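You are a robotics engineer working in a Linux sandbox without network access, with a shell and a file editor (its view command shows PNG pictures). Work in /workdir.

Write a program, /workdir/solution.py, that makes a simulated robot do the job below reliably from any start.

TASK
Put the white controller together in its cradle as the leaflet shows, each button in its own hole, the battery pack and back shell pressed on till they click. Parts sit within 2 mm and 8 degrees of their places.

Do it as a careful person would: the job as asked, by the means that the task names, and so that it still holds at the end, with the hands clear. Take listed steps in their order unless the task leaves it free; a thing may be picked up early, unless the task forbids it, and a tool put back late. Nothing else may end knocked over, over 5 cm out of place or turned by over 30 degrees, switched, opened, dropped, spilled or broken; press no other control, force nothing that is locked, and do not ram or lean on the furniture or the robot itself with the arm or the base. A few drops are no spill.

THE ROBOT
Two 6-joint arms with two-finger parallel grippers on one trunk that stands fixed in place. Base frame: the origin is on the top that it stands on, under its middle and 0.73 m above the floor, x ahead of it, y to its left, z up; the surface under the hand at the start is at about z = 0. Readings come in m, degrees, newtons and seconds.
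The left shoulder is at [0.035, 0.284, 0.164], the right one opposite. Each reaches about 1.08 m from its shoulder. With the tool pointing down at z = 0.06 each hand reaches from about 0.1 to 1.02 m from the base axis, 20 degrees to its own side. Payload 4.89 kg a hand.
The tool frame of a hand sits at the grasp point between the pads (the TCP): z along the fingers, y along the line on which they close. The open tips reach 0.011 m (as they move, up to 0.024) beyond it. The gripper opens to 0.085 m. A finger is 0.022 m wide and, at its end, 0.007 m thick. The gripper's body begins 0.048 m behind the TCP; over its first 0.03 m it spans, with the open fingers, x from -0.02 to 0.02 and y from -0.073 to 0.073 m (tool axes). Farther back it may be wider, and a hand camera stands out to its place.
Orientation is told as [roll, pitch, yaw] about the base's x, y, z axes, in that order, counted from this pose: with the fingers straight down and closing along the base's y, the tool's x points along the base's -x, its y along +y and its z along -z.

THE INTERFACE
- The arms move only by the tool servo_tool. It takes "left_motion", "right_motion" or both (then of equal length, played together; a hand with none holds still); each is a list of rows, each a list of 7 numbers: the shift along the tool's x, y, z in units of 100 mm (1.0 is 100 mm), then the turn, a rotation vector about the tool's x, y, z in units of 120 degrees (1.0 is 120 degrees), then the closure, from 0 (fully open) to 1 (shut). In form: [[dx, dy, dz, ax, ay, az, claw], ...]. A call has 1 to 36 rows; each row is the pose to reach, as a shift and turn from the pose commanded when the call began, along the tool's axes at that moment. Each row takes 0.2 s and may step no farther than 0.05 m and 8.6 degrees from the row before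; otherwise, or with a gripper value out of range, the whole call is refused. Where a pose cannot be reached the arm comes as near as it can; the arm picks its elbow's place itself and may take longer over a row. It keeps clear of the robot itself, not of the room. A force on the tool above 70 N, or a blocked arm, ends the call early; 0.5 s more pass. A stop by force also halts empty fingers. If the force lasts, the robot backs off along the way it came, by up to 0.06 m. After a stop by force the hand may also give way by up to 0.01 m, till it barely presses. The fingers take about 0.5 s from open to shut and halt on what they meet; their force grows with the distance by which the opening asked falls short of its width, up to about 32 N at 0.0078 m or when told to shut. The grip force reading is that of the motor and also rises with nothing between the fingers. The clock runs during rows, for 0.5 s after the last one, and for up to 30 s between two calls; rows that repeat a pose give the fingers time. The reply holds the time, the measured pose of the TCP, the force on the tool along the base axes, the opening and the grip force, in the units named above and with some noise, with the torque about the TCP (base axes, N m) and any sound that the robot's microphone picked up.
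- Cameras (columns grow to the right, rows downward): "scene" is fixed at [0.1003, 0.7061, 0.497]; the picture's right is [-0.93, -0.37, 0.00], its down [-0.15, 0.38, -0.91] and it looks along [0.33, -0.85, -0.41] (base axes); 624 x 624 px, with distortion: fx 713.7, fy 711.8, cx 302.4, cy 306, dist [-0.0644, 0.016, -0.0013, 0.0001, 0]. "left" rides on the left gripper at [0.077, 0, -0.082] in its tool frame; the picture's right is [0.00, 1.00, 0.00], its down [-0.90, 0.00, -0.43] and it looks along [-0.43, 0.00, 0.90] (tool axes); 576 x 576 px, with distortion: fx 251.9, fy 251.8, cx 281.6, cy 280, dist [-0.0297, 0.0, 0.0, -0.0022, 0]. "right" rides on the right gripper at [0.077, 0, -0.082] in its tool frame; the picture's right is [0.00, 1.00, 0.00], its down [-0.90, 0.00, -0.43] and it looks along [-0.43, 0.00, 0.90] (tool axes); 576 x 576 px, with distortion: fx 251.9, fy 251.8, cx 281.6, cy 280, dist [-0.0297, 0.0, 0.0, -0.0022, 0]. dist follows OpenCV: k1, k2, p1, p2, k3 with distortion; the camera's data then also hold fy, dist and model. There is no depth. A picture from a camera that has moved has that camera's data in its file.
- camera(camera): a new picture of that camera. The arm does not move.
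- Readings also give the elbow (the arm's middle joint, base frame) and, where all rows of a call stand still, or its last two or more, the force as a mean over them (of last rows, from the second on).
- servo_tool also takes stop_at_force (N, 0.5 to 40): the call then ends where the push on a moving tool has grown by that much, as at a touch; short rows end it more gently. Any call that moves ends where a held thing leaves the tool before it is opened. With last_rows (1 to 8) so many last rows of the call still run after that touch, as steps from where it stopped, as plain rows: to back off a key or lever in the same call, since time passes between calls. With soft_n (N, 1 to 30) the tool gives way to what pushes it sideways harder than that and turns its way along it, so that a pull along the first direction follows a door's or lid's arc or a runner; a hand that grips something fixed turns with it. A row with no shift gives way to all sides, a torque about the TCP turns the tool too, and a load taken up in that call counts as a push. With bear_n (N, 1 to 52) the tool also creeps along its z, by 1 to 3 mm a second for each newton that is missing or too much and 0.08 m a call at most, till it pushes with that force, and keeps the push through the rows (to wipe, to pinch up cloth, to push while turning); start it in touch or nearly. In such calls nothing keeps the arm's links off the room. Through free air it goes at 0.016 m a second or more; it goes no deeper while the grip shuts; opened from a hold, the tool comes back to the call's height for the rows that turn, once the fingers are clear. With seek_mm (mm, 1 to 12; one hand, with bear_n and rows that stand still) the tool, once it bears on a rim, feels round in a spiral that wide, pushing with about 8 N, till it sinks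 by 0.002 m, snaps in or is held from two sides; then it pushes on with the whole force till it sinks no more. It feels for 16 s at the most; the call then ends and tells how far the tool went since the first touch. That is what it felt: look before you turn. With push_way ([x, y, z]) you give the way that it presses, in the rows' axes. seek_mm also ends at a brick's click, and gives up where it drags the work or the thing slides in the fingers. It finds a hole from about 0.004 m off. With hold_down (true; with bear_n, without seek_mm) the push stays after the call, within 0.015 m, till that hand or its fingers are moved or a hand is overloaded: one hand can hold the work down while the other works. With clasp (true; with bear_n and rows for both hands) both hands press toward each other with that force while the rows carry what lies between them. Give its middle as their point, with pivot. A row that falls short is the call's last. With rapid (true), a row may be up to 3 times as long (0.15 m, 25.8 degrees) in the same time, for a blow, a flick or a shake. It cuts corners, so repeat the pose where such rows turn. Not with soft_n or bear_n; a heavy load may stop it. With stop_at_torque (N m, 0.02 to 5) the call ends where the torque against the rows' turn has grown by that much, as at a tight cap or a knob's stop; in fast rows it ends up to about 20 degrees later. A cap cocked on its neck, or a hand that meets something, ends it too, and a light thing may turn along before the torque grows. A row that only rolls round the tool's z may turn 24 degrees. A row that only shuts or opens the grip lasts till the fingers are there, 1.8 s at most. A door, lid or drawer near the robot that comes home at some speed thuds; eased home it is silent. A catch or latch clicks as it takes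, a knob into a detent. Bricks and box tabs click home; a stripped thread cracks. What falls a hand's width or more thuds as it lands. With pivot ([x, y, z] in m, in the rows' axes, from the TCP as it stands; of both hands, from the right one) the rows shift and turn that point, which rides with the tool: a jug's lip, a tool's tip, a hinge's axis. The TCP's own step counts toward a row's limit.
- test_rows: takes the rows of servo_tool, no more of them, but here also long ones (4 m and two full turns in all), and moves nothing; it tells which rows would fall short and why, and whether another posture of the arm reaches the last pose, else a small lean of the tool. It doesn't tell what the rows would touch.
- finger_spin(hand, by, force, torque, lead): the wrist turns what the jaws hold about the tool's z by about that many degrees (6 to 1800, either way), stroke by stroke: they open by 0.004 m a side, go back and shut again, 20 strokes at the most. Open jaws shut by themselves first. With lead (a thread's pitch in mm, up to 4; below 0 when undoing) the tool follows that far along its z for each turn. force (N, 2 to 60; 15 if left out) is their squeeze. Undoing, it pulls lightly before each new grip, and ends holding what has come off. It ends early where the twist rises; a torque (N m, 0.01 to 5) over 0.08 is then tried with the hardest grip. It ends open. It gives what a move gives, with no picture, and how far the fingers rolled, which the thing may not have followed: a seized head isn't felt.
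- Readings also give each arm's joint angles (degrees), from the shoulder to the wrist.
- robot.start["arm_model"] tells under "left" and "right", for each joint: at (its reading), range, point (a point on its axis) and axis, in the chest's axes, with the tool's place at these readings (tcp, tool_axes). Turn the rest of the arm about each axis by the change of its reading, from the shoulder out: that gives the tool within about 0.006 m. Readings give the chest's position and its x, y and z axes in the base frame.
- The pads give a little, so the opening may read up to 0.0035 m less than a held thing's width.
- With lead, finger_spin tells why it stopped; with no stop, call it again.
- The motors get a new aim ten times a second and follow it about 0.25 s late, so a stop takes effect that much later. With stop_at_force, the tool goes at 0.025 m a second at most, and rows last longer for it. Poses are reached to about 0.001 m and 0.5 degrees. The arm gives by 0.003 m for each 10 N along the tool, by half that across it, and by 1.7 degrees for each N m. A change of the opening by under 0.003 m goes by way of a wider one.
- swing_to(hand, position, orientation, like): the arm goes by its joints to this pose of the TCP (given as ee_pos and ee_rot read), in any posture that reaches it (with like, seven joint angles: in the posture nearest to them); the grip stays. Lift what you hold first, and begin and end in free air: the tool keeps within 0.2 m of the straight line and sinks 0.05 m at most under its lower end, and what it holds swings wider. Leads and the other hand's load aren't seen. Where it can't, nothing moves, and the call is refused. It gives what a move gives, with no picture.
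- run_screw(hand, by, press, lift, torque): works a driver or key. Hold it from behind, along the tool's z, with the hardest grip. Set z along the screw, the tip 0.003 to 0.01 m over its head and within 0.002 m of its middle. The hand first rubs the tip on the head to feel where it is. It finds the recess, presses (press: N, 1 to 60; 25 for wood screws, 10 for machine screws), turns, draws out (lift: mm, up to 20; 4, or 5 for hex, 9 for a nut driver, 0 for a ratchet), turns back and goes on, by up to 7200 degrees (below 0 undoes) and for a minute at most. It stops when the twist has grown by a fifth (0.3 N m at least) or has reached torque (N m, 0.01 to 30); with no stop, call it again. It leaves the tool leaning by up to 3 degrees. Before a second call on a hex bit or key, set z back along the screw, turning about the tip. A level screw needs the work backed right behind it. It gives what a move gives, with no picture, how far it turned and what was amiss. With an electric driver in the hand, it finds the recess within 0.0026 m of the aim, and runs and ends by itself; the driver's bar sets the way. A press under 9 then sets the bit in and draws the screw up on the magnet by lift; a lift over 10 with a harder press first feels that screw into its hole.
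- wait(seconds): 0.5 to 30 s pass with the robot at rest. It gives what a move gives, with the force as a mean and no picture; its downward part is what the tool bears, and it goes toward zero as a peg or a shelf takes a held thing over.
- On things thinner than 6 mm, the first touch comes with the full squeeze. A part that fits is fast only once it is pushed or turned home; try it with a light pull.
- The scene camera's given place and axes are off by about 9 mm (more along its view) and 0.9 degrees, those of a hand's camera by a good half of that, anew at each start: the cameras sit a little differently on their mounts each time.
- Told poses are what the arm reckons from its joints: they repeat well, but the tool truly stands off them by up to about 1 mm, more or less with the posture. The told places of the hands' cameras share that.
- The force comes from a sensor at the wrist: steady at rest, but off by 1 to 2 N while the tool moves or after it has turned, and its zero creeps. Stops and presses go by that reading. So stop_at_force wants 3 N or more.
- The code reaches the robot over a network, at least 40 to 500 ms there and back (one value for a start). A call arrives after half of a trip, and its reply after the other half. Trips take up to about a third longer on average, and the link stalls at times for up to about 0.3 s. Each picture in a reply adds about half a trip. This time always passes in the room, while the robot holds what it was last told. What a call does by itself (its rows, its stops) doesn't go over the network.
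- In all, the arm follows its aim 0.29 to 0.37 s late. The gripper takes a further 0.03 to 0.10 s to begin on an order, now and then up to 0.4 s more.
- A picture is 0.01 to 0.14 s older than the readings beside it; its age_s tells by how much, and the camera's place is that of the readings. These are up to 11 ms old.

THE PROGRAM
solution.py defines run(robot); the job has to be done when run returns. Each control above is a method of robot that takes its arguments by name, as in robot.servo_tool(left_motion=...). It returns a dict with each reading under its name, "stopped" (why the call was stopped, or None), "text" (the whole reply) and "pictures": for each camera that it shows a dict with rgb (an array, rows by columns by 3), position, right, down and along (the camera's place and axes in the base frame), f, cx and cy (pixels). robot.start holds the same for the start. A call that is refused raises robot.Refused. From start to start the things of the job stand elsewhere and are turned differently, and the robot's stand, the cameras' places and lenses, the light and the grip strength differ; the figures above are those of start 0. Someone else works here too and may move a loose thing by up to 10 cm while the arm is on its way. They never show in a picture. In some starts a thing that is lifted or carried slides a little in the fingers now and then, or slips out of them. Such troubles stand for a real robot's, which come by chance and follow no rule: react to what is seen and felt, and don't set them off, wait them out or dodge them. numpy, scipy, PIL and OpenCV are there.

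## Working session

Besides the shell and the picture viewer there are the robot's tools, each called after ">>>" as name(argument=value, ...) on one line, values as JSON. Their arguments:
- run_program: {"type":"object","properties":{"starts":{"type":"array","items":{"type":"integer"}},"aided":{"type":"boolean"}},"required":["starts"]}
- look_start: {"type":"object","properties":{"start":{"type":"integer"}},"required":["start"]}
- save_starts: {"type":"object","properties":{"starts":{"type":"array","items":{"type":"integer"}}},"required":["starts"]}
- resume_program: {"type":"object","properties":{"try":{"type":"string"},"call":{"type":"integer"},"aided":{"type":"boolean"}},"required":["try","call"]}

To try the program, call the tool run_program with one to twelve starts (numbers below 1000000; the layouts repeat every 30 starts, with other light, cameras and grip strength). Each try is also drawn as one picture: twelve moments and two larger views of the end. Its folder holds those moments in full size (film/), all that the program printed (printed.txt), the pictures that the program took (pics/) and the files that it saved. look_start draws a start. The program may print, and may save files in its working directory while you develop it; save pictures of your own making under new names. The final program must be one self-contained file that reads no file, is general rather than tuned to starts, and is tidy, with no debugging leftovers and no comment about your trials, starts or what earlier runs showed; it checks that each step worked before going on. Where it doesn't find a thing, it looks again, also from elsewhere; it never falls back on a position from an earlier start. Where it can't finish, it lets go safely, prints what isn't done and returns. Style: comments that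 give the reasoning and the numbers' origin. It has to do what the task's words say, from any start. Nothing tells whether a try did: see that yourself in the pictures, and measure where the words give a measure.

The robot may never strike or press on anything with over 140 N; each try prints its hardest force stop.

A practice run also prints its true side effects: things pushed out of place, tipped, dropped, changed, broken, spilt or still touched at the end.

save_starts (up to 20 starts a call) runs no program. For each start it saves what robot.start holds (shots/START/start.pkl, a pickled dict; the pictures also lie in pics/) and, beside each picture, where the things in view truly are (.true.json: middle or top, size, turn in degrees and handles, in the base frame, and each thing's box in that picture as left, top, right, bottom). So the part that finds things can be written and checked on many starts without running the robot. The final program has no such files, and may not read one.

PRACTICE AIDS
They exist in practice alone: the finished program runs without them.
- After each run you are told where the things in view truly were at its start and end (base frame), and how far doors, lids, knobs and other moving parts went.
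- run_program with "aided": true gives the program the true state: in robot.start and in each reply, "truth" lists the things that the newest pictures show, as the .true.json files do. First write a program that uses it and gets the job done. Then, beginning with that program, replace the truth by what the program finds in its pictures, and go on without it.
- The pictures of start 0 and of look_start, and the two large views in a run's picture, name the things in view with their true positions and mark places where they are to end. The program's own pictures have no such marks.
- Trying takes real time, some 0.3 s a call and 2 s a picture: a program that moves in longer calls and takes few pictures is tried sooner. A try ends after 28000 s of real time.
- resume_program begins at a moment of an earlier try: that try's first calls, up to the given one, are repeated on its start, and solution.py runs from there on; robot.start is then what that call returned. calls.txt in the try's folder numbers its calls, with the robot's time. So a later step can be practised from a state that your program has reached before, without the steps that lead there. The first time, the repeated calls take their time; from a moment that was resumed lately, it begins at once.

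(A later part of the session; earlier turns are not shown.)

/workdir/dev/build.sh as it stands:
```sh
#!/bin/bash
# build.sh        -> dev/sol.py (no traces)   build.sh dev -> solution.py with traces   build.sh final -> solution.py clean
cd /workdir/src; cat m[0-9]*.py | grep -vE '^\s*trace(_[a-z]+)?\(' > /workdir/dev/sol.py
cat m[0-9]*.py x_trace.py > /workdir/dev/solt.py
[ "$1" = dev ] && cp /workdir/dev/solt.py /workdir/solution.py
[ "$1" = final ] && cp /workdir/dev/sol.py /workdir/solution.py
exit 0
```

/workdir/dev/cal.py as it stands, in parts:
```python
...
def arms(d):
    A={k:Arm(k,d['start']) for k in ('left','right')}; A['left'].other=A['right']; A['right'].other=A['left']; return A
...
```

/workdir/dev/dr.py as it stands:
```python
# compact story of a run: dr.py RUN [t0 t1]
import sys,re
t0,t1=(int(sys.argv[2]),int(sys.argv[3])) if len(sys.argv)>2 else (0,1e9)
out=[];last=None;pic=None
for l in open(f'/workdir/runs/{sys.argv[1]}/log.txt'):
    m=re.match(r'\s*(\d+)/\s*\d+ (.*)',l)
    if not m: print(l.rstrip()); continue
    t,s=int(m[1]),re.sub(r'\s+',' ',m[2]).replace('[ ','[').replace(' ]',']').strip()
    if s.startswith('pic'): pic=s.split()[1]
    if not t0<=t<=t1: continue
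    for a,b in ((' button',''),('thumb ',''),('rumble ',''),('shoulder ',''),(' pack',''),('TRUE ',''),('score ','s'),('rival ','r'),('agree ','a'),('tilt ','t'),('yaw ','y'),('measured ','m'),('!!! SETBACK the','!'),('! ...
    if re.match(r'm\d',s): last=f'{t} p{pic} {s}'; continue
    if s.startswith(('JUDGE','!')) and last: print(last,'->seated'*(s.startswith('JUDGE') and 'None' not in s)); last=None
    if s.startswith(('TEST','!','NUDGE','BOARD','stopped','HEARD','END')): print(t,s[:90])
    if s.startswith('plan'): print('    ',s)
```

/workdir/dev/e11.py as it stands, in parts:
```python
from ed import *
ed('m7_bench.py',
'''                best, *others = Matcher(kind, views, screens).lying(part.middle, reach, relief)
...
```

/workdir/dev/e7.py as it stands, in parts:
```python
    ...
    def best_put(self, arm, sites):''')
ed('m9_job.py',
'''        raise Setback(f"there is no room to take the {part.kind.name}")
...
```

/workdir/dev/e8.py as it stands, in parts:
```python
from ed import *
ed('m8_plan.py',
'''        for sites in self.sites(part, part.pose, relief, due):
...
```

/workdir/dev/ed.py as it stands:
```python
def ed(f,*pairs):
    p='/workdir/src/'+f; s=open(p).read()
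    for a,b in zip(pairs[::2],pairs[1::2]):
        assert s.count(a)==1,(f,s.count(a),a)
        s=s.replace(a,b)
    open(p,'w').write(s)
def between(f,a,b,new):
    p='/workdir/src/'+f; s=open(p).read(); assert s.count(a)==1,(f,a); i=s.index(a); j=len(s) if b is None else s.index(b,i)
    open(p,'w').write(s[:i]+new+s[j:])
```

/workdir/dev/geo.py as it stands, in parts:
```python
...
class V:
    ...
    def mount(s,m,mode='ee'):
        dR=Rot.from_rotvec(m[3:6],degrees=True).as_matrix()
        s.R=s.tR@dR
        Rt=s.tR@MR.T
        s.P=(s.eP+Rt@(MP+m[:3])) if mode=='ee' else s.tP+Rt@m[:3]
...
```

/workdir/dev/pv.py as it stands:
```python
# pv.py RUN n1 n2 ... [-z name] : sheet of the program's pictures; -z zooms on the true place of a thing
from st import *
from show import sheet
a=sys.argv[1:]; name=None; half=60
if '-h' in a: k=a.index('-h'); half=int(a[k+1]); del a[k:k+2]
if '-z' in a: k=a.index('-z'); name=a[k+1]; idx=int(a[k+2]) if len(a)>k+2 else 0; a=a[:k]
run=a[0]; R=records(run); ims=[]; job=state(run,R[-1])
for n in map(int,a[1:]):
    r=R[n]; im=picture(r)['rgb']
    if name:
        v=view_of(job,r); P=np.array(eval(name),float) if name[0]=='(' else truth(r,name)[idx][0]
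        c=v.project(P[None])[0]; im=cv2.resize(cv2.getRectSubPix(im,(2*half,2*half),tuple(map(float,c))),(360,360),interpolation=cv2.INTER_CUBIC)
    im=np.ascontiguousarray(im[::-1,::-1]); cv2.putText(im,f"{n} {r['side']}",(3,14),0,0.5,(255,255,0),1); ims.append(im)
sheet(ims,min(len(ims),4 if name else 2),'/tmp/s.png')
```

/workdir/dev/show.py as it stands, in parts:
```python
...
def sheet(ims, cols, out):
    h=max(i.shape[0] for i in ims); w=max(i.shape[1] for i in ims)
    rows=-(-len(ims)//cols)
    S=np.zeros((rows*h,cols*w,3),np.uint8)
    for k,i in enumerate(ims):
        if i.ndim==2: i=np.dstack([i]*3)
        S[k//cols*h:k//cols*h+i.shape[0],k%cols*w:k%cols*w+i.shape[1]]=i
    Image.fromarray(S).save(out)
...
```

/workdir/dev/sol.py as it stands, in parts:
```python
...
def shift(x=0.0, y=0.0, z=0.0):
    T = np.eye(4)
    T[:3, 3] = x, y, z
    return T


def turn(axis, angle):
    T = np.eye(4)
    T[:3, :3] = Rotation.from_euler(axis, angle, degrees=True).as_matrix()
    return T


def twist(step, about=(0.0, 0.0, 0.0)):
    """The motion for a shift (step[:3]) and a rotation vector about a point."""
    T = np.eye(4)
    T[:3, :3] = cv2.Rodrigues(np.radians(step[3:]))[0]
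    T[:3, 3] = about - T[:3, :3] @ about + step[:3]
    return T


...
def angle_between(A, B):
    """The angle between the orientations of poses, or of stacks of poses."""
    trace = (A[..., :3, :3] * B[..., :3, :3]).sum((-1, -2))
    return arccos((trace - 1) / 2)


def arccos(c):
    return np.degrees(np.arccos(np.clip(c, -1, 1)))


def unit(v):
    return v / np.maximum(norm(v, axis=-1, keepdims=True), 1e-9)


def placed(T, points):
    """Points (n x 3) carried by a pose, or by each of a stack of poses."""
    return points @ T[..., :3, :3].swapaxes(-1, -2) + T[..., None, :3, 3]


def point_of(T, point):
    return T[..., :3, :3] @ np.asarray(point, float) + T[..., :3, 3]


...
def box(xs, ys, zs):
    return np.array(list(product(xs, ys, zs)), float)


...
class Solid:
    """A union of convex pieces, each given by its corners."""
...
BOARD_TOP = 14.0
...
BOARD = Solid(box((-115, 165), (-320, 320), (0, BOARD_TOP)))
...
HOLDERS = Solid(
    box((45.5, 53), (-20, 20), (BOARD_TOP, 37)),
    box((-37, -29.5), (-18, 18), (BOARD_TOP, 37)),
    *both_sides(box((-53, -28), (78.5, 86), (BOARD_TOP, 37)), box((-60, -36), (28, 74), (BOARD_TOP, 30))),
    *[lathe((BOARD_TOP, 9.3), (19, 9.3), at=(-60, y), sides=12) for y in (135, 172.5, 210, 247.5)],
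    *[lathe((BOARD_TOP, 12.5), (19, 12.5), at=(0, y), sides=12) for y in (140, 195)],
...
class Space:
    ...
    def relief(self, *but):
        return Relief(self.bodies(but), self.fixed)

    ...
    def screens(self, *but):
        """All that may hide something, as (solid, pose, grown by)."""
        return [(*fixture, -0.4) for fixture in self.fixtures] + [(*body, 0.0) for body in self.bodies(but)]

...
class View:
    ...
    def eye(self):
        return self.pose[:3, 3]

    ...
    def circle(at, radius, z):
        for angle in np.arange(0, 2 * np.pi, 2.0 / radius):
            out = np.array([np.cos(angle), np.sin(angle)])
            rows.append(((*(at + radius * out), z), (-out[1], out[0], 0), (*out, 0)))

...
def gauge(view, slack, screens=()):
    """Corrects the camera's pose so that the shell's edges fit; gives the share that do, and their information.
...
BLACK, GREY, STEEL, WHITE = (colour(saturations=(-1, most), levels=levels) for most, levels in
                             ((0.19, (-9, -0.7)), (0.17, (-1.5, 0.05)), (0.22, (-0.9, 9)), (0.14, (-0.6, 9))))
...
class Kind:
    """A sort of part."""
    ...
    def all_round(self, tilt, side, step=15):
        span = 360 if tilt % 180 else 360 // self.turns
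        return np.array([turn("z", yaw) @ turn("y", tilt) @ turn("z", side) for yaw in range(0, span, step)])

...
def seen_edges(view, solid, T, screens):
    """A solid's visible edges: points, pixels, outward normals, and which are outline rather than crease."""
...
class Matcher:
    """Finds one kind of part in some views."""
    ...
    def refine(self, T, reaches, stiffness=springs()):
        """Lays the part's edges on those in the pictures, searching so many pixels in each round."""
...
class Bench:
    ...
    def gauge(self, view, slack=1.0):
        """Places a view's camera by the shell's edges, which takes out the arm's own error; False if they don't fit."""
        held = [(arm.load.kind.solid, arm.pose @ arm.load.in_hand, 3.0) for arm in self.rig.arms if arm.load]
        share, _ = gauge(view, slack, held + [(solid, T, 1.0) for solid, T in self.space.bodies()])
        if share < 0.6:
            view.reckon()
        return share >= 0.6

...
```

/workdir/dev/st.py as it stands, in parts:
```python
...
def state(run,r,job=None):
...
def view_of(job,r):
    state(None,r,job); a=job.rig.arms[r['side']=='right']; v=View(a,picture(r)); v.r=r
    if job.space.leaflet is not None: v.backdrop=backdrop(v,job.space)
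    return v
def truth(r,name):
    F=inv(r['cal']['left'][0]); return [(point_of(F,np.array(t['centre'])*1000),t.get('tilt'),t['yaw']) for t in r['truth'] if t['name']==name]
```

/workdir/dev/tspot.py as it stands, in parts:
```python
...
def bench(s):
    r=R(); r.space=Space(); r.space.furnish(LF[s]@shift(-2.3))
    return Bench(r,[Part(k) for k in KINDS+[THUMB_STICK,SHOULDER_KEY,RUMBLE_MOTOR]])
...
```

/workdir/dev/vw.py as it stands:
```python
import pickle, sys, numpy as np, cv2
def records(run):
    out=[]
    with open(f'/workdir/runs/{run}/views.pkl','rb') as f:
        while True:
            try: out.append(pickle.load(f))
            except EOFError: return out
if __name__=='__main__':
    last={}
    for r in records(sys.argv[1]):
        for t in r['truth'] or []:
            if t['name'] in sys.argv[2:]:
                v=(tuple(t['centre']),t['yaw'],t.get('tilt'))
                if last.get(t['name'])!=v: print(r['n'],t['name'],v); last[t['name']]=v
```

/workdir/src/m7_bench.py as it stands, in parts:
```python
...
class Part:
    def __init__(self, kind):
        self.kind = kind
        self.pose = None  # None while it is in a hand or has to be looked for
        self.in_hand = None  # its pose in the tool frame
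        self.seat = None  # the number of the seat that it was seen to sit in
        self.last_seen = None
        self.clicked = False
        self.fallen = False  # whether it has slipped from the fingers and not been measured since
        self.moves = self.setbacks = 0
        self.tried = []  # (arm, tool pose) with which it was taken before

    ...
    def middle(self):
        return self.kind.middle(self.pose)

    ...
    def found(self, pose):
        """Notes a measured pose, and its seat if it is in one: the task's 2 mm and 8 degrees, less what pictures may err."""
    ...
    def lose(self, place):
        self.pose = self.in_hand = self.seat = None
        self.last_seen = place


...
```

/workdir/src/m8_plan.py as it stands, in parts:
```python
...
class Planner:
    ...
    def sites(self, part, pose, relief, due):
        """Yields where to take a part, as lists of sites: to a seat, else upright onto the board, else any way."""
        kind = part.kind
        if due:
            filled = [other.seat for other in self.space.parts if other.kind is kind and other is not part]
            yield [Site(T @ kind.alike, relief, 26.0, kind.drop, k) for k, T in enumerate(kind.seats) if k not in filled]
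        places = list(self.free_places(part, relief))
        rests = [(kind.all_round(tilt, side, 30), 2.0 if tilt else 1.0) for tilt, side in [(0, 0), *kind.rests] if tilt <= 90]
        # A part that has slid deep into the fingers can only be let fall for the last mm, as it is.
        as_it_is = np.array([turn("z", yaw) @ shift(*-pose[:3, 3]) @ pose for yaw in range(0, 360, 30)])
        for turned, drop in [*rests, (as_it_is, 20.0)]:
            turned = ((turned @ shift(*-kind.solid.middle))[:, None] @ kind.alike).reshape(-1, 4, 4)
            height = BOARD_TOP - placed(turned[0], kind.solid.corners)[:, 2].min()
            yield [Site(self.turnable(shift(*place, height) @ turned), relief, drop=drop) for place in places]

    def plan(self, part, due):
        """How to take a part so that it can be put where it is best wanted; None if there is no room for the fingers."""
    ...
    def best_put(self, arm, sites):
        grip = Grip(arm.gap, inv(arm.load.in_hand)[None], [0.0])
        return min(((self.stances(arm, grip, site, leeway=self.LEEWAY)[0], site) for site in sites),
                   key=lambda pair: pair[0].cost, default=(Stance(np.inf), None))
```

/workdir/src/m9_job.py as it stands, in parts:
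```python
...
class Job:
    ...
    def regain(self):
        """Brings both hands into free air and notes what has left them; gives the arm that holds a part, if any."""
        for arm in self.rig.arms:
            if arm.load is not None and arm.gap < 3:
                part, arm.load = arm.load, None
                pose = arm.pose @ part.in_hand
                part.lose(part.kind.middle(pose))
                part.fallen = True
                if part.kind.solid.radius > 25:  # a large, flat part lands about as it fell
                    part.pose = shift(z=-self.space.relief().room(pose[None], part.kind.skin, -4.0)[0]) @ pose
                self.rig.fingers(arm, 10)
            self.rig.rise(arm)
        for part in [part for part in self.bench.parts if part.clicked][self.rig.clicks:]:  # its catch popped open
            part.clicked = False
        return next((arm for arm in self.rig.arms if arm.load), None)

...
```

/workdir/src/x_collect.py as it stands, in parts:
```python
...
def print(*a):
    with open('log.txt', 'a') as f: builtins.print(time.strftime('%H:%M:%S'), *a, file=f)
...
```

```bash
cd /workdir/dev; cat > e12.py <<'EOF'
from ed import *
ed('m7_bench.py',
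'''        self.fallen = False  # whether it has slipped from the fingers and not been measured since
''','''        self.fallen = False  # whether it was lost in handling and has not been measured since
''',
'''        self.last_seen = place
''','''        self.last_seen, self.fallen = place, self.moves > 0
''')
ed('m9_job.py',
'''                part.fallen = True
                if part.kind.solid.radius > 25:  # a large, flat part lands about as it fell
''','''                if part.kind.large:  # it is flat, and lands about as it fell
''')
ed('m8_plan.py',
'''        # A part that has slid deep''','''        # From upside down the hand cannot lean that far: the part is let go aslant, and topples onto its side.
        rests += [(kind.all_round(tilt, side, 30), 3.0) for tilt in (110, 130) for side in kind.sides
                  if tilt < arccos(pose[2, 2]) - 15]
        # A part that has slid deep''')
EOF
python e12.py; ./build.sh
cat > t32.py <<'EOF'
# righting: from each rest on the board, which site is planned?
from st import *
from multiprocessing import Pool
run=sys.argv[1] if sys.argv[1:] else '016_start2'
R=records(run); r0=R[24]
def one(a):
    k,tilt,side,yaw,xy=a
    job=state(run,r0); p=job.bench.parts[k]; kind=p.kind; P=job.planner
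    T=turn('z',yaw)@turn('y',tilt)@turn('z',side)@shift(*-kind.solid.middle)
    p.found(shift(*xy,BOARD_TOP-placed(T,kind.solid.corners)[:,2].min())@T); out=[]; t0=time.time()
    for i in range(5):
        st=P.plan(p,True)
        if not st: out.append('NONE'); break
        arm=st.arm; p.in_hand=inv(st.tool)@p.pose; p.pose=None; arm.load=p; arm.gap=st.width; arm.told=arm.frame@shift(z=50)@st.tool; p.moves+=1; p.tried.append((arm,st.tool))
        for sites in P.sites(p,arm.pose@p.in_hand,job.space.relief(),True):
            s2,site=P.best_put(arm,sites)
            if s2.arm: break
        else: out.append('NOPUT'); break
        pose=site.poses[angle_between(site.poses,s2.tool@p.in_hand).argmin()]; tl=arccos(pose[2,2])
        out.append('%s(%.0f,l%.0f/%.0f)'%('SEAT' if site.seat is not None else '%.0f'%tl,st.cost,arccos(-st.tool[2,2]),arccos(-s2.tool[2,2])))
        if site.seat is not None: break
        p.in_hand=None; arm.load=None
        if 100<tl<140 and site.drop<10:
            to=max(t for t,_ in kind.rests if t<=tl+1); m=kind.middle(pose); ax=unit(np.cross((0,0,1),pose[:3,2]))
            pose=twist(np.r_[0,0,0,ax*(to-tl)],m)@pose; pose=shift(z=BOARD_TOP-placed(pose,kind.solid.corners)[:,2].min())@pose
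        p.found(pose)
    return '%s %d/%d yaw %d at %s: %s  %.0fs'%(kind.name,tilt,side,yaw,xy,' '.join(out),time.time()-t0)
job=state(run,r0); cases=[]; rng=np.random.default_rng(1)
for k in (0,4,6,7,9,12):
    kind=job.bench.parts[k].kind
    for tilt,side in kind.rests:
        for xy in ((40,270),(-90,-20)): cases.append((k,tilt,side,int(rng.integers(360)),xy))
with Pool(2) as P:
    for s in P.imap(one,cases): print(s,flush=True)
EOF
timeout 570 python t32.py
```

```text
teal button 90/0 yaw 170 at (40, 270): 0(7,l45/45) SEAT(2,l0/0)  5s
teal button 90/0 yaw 184 at (-90, -20): 90(2,l0/0) 0(7,l45/45) SEAT(2,l0/0)  10s
teal button 81/0 yaw 271 at (40, 270): 0(4,l36/45) SEAT(1,l0/0)  3s
teal button 81/0 yaw 342 at (-90, -20): 90(4,l9/0) 0(8,l45/45) SEAT(2,l0/0)  9s
teal button 180/0 yaw 12 at (40, 270): 110(1,l15/55) 0(7,l45/45) SEAT(2,l0/0)  9s
teal button 180/0 yaw 51 at (-90, -20): 110(1,l15/55) 0(7,l45/45) SEAT(2,l0/0)  10s
thumb stick 77/0 yaw 296 at (40, 270): 0(4,l32/45) SEAT(1,l0/0)  5s
thumb stick 77/0 yaw 341 at (-90, -20): 77(3,l13/13) 0(5,l32/45) SEAT(2,l0/0)  11s
thumb stick 129/0 yaw 89 at (40, 270): 77(5,l39/13) 0(5,l32/45) SEAT(2,l0/0)  9s
thumb stick 129/0 yaw 112 at (-90, -20): 77(5,l39/13) 0(5,l32/45) SEAT(2,l0/0)  7s
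thumb stick 180/0 yaw 312 at (40, 270): 110(3,l30/40) 0(5,l32/45) SEAT(2,l0/0)  6s
thumb stick 180/0 yaw 152 at (-90, -20): 110(3,l30/40) 0(5,l32/45) SEAT(2,l0/0)  7s
cross pad 66/0 yaw 98 at (40, 270): SEAT(6,l51/15)  4s
cross pad 66/0 yaw 297 at (-90, -20): 0(5,l21/45) SEAT(1,l0/0)  4s
cross pad 64/45 yaw 92 at (40, 270): SEAT(5,l49/15)  4s
cross pad 64/45 yaw 147 at (-90, -20): SEAT(10,l49/15)  2s
cross pad 180/0 yaw 231 at (40, 270): 110(3,l30/40) SEAT(7,l51/15)  3s
cross pad 180/0 yaw 197 at (-90, -20): 110(3,l30/40) SEAT(4,l36/30)  6s
shoulder key 90/0 yaw 30 at (40, 270): 0(5,l45/45) SEAT(2,l0/0)  3s
shoulder key 90/0 yaw 9 at (-90, -20): 90(1,l0/0) 0(6,l45/45) SEAT(1,l0/0)  5s
shoulder key 90/180 yaw 311 at (40, 270): 0(8,l45/45) SEAT(1,l0/0)  2s
shoulder key 90/180 yaw 271 at (-90, -20): 90(1,l0/0) 0(8,l45/45) SEAT(2,l0/0)  4s
shoulder key 180/0 yaw 301 at (40, 270): 90(7,l45/45) 0(5,l45/45) SEAT(2,l0/0)  4s
shoulder key 180/0 yaw 193 at (-90, -20): 90(7,l45/45) 0(5,l45/45) SEAT(3,l0/0)  4s
rumble motor 90/0 yaw 294 at (40, 270): 0(5,l45/45) SEAT(6,l0/0)  3s
rumble motor 90/0 yaw 118 at (-90, -20): 90(1,l0/0) 0(5,l45/45) SEAT(5,l0/0)  5s
battery pack 90/0 yaw 162 at (40, 270): 0(5,l45/45) SEAT(2,l0/0)  3s
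battery pack 90/0 yaw 283 at (-90, -20): 90(1,l0/0) 0(5,l45/45) SEAT(2,l0/0)  5s
battery pack 180/0 yaw 44 at (40, 270): 90(5,l45/45) 0(6,l45/45) SEAT(2,l0/0)  5s
battery pack 180/0 yaw 109 at (-90, -20): NONE  0s
```

```bash
cd /workdir/dev; python dr.py 017_start7 1500 2400 | grep -n -i "circuit" | head -30; python pv.py 017_start7 353 354 356 357 -h 150 -z "(65,0,37)"
```

```text
30:1909 p345 m2 s0.89 r0.74 a1.00 circuit board [116.9 0.6 28.3] t0 y-90 err [-0.7 0.4 -1.4] t0 y-90.0 
32:1928 TEST DROP circuit board [27.07 0.06 -0.]
33:1930 ! circuit board has left the fingers
34:1944 p349 m3 s0.21 r0.12 a0.00 circuit board [5.7 -0. 50.3] t2 y-90 err [-59.9 1. 13.6] t45 y-90.0 
35:1944 ! circuit board is not where it was seen
36:1960 p352 m2 s0.69 r0.63 a1.00 circuit board [65.1 -0.7 36.6] t45 y-90 err [-0.5 0.4 -0.1] t45 y-90.0 
37:1981 p357 m3 s0.75 r0.68 a1.00 circuit board [65.1 -0.8 36.6] t45 y-90 err [-0.5 0.3 -0.1] t45 y-90.0 
38:1981 !re is no room to take the circuit board
39:2001 p361 m2 s0.80 r0.43 a0.84 circuit board [65.1 -0.7 36.4] t45 y-90 err [-0.5 0.3 -0.3] t45 y-90.0 
40:2001 !re is no room to take the circuit board
41:2020 p365 m2 s0.79 r0.40 a0.82 circuit board [65.1 -0.7 36.4] t45 y-90 err [-0.5 0.4 -0.3] t45 y-90.0 
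42:2020 !re is no room to take the circuit board
43:2039 p369 m2 s0.71 r0.44 a0.73 circuit board [64.9 -0.7 36.8] t45 y-90 err [-0.7 0.3 0.1] t45 y-90.0 
44:2039 !re is no room to take the circuit board
45:2039 !!! GIVEN UP there is no room to take the circuit board
```

View /tmp/s.png

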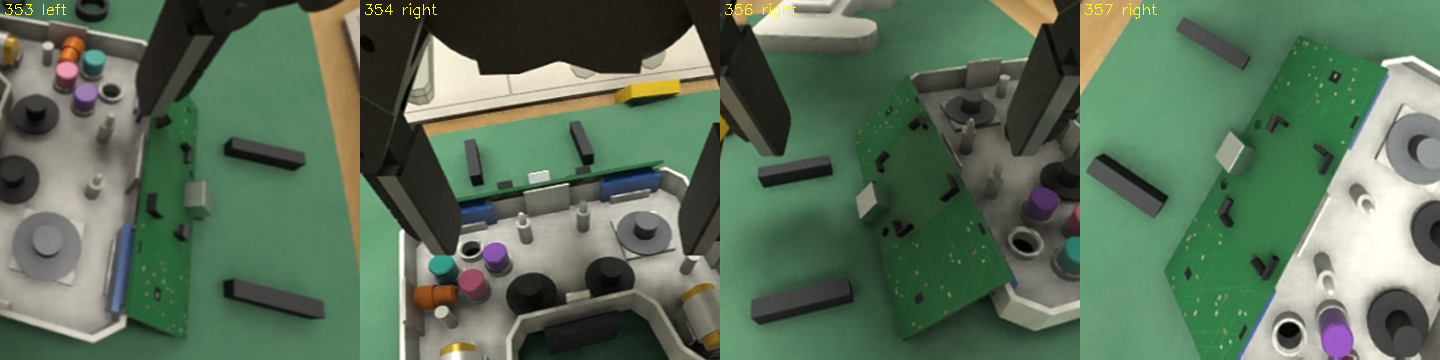

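```bash
cd /workdir/dev; cat > t33.py <<'EOF'
from st import *
from show import sheet
run='017_start7'; R=records(run); job=state(run,R[353]); ims=[]
vs=[view_of(job,R[n]) for n in (352,353,355,356,357,360,361)]
for v in vs: job.bench.gauge(v)
out=[]
for y in (40,-40):
  best=[]
  for L,W,H in product((36,40,44),(5,6,8),(8,9,10)):
    K=Kind('rail',Solid(box((-L/2,L/2),(-W/2,W/2),(14,14+H))),{BLACK:1},[],[],0,0)
    m=Matcher(K,vs,[s for s in job.space.screens() if s[0] not in (BOARD,HOLDERS)])
    f=m.refine(shift(117,y),(24,16,10,6,4,3),np.diag([0.01,0.01,1e6,1e7,1e7,1e6])); best.append((f.score,L,W,H,f.pose[0,3],f.pose[1,3],K,f))
  best.sort(key=lambda b:-b[0]); print([np.round(b[:6],2) for b in best[:3]]); out.append(best[0])
for v in vs[:6]:
    im=v.rgb.astype(np.uint8).copy()
    for b in out:
        for px in seen_edges(v,b[6].solid,b[7].pose,m.screens)[1]: cv2.circle(im,px.round().astype(int).tolist(),1,(255,0,0),-1)
    ims.append(im[::-1,::-1])
sheet(ims,3,'/tmp/s.png')
EOF
python t33.py
```

```text
[array([  0.75,  40.  ,   8.  ,   9.  , 116.76,  40.31]), array([  0.67,  36.  ,   8.  ,   9.  , 114.86,  40.3 ]), array([  0.64,  44.  ,   8.  ,   9.  , 118.85,  40.3 ])]
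[array([  0.78,  40.  ,   8.  ,   9.  , 116.88, -39.76]), array([  0.71,  36.  ,   8.  ,   9.  , 115.02, -39.77]), array([  0.66,  44.  ,   8.  ,   9.  , 118.97, -39.77])]
```

View /tmp/s.png

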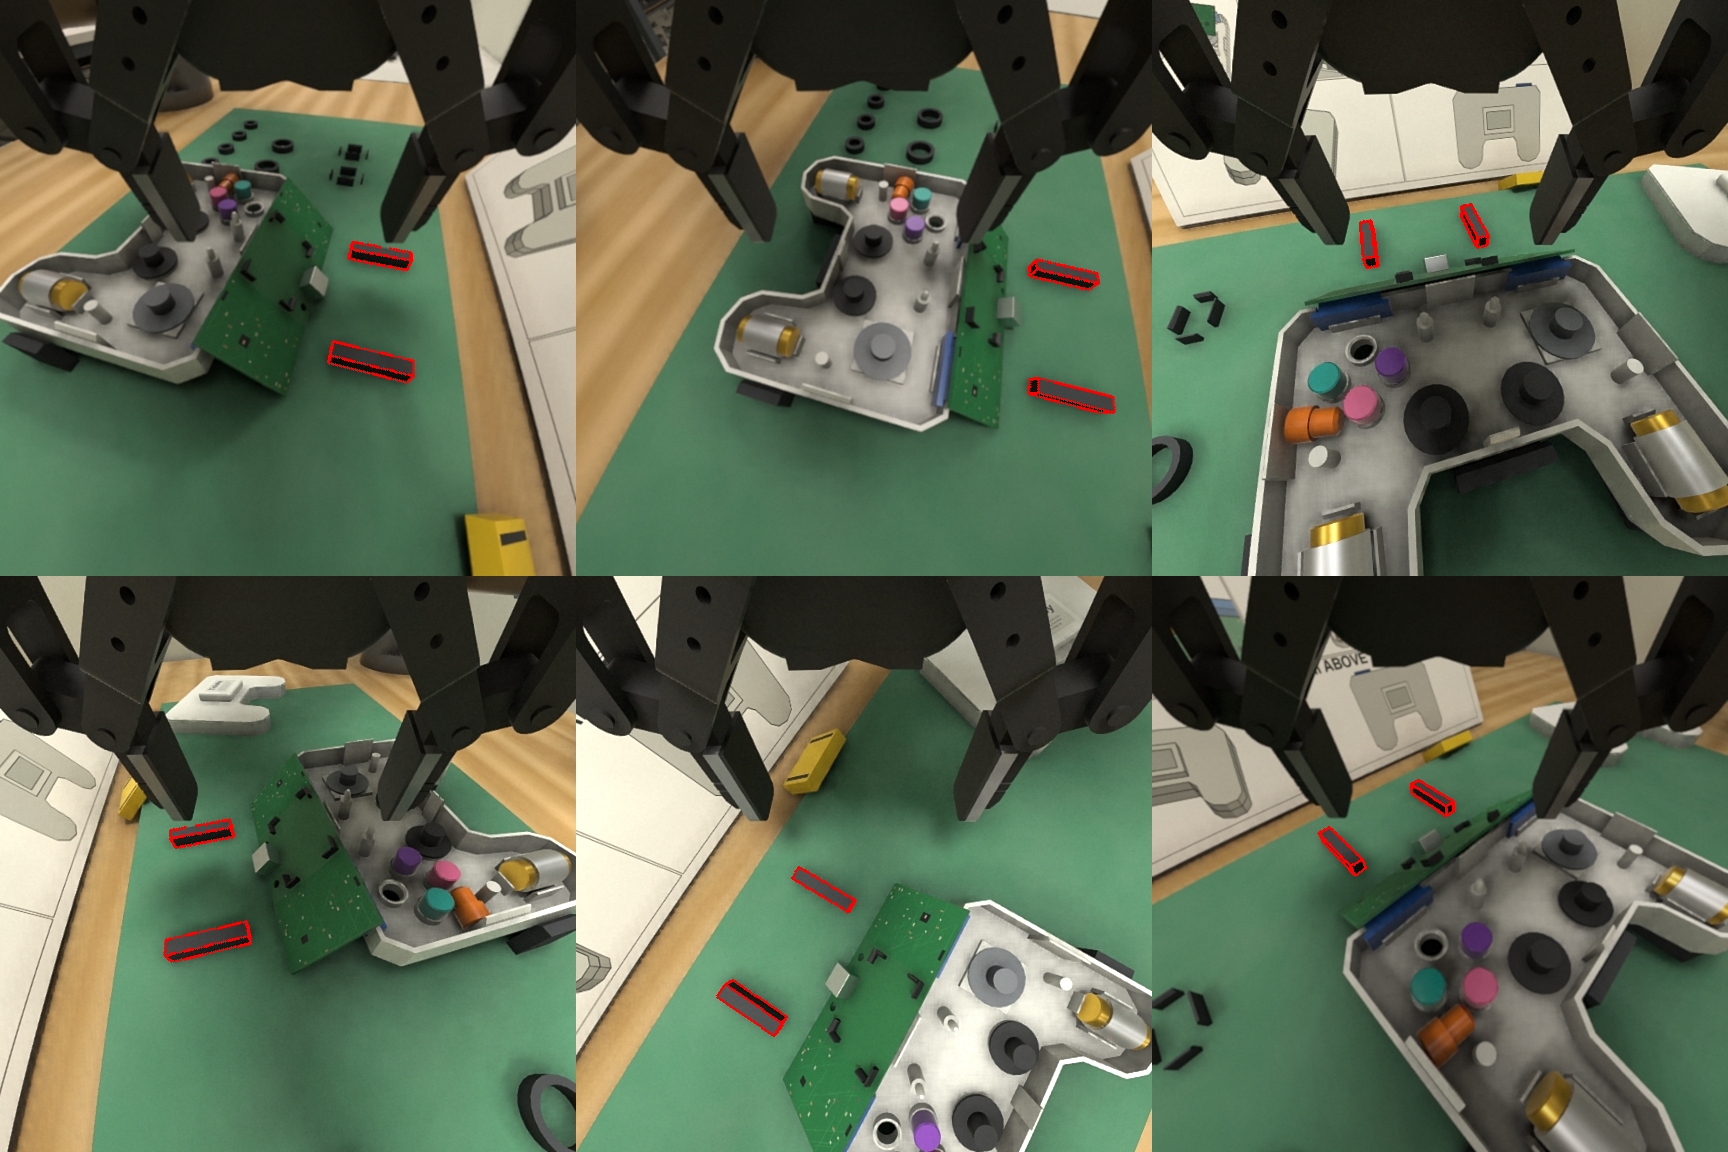

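```bash
cd /workdir/dev; cat > t34.py <<'EOF'
from st import *
from show import sheet
ims=[]
for run in ('016_start2','016_start10','016_start13'):
    R=records(run); job=state(run,R[-1]); c=[]
    for r in R[-45:]:
        state(run,r,job); a=job.rig.arms[r['side']=='right']; e=point_of(a.pose,a.mount[:3,3]); c.append((norm(e-(0,-200,200)),r['n']))
    for _,n in sorted(c)[:2]:
        v=view_of(job,R[n]); im=v.rgb.astype(np.uint8).copy()
        for px in seen_edges(v,HOLDERS,np.eye(4),[])[1]: cv2.circle(im,px.round().astype(int).tolist(),0,(255,0,0),-1)
        ims.append(im[::-1,::-1])
    print([(k,truth(R[20],k)[0][0].round()) for k in ('cross pad','battery pack','back shell','shoulder key') if truth(R[20],k)],[(k,[t[0].round() for t in truth(R[12],k)]) for k in ('cross pad','battery pack','back shell','shoulder key') if truth(R[12],k)])
sheet(ims,3,'/tmp/s.png')
EOF
python t34.py
```

```text
[('cross pad', array([177., 163.,  14.])), ('battery pack', array([-121., -118.,   16.])), ('back shell', array([ 126., -215.,   26.])), ('shoulder key', array([ -98., -232.,   20.]))] [('cross pad', [array([177., 163.,  14.])]), ('battery pack', [array([-121., -118.,   16.])]), ('back shell', [array([ 126., -215.,   26.])]), ('shoulder key', [array([ -98., -232.,   20.]), array([-79.,  -4.,  20.])])]
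[('cross pad', array([ 97., 282.,  23.])), ('battery pack', array([-111., -210.,   19.])), ('back shell', array([  86., -229.,   26.])), ('shoulder key', array([-137.,   81.,    6.]))] [('cross pad', [array([ 97., 282.,  23.])]), ('battery pack', [array([-111., -210.,   19.])]), ('back shell', [array([  86., -229.,   26.])]), ('shoulder key', [array([-137.,   81.,    6.]), array([ -37., -342.,    6.])])]
[('cross pad', array([ 46., 340.,   9.])), ('battery pack', array([ -99., -153.,   19.])), ('back shell', array([  45., -185.,   26.])), ('shoulder key', array([-64., -13.,  20.]))] [('cross pad', [array([ 46., 340.,   9.])]), ('battery pack', [array([ -99., -153.,   19.])]), ('back shell', [array([  45., -185.,   26.])]), ('shoulder key', [array([-64., -13.,  20.]), array([-156.,   41.,    4.])])]
```

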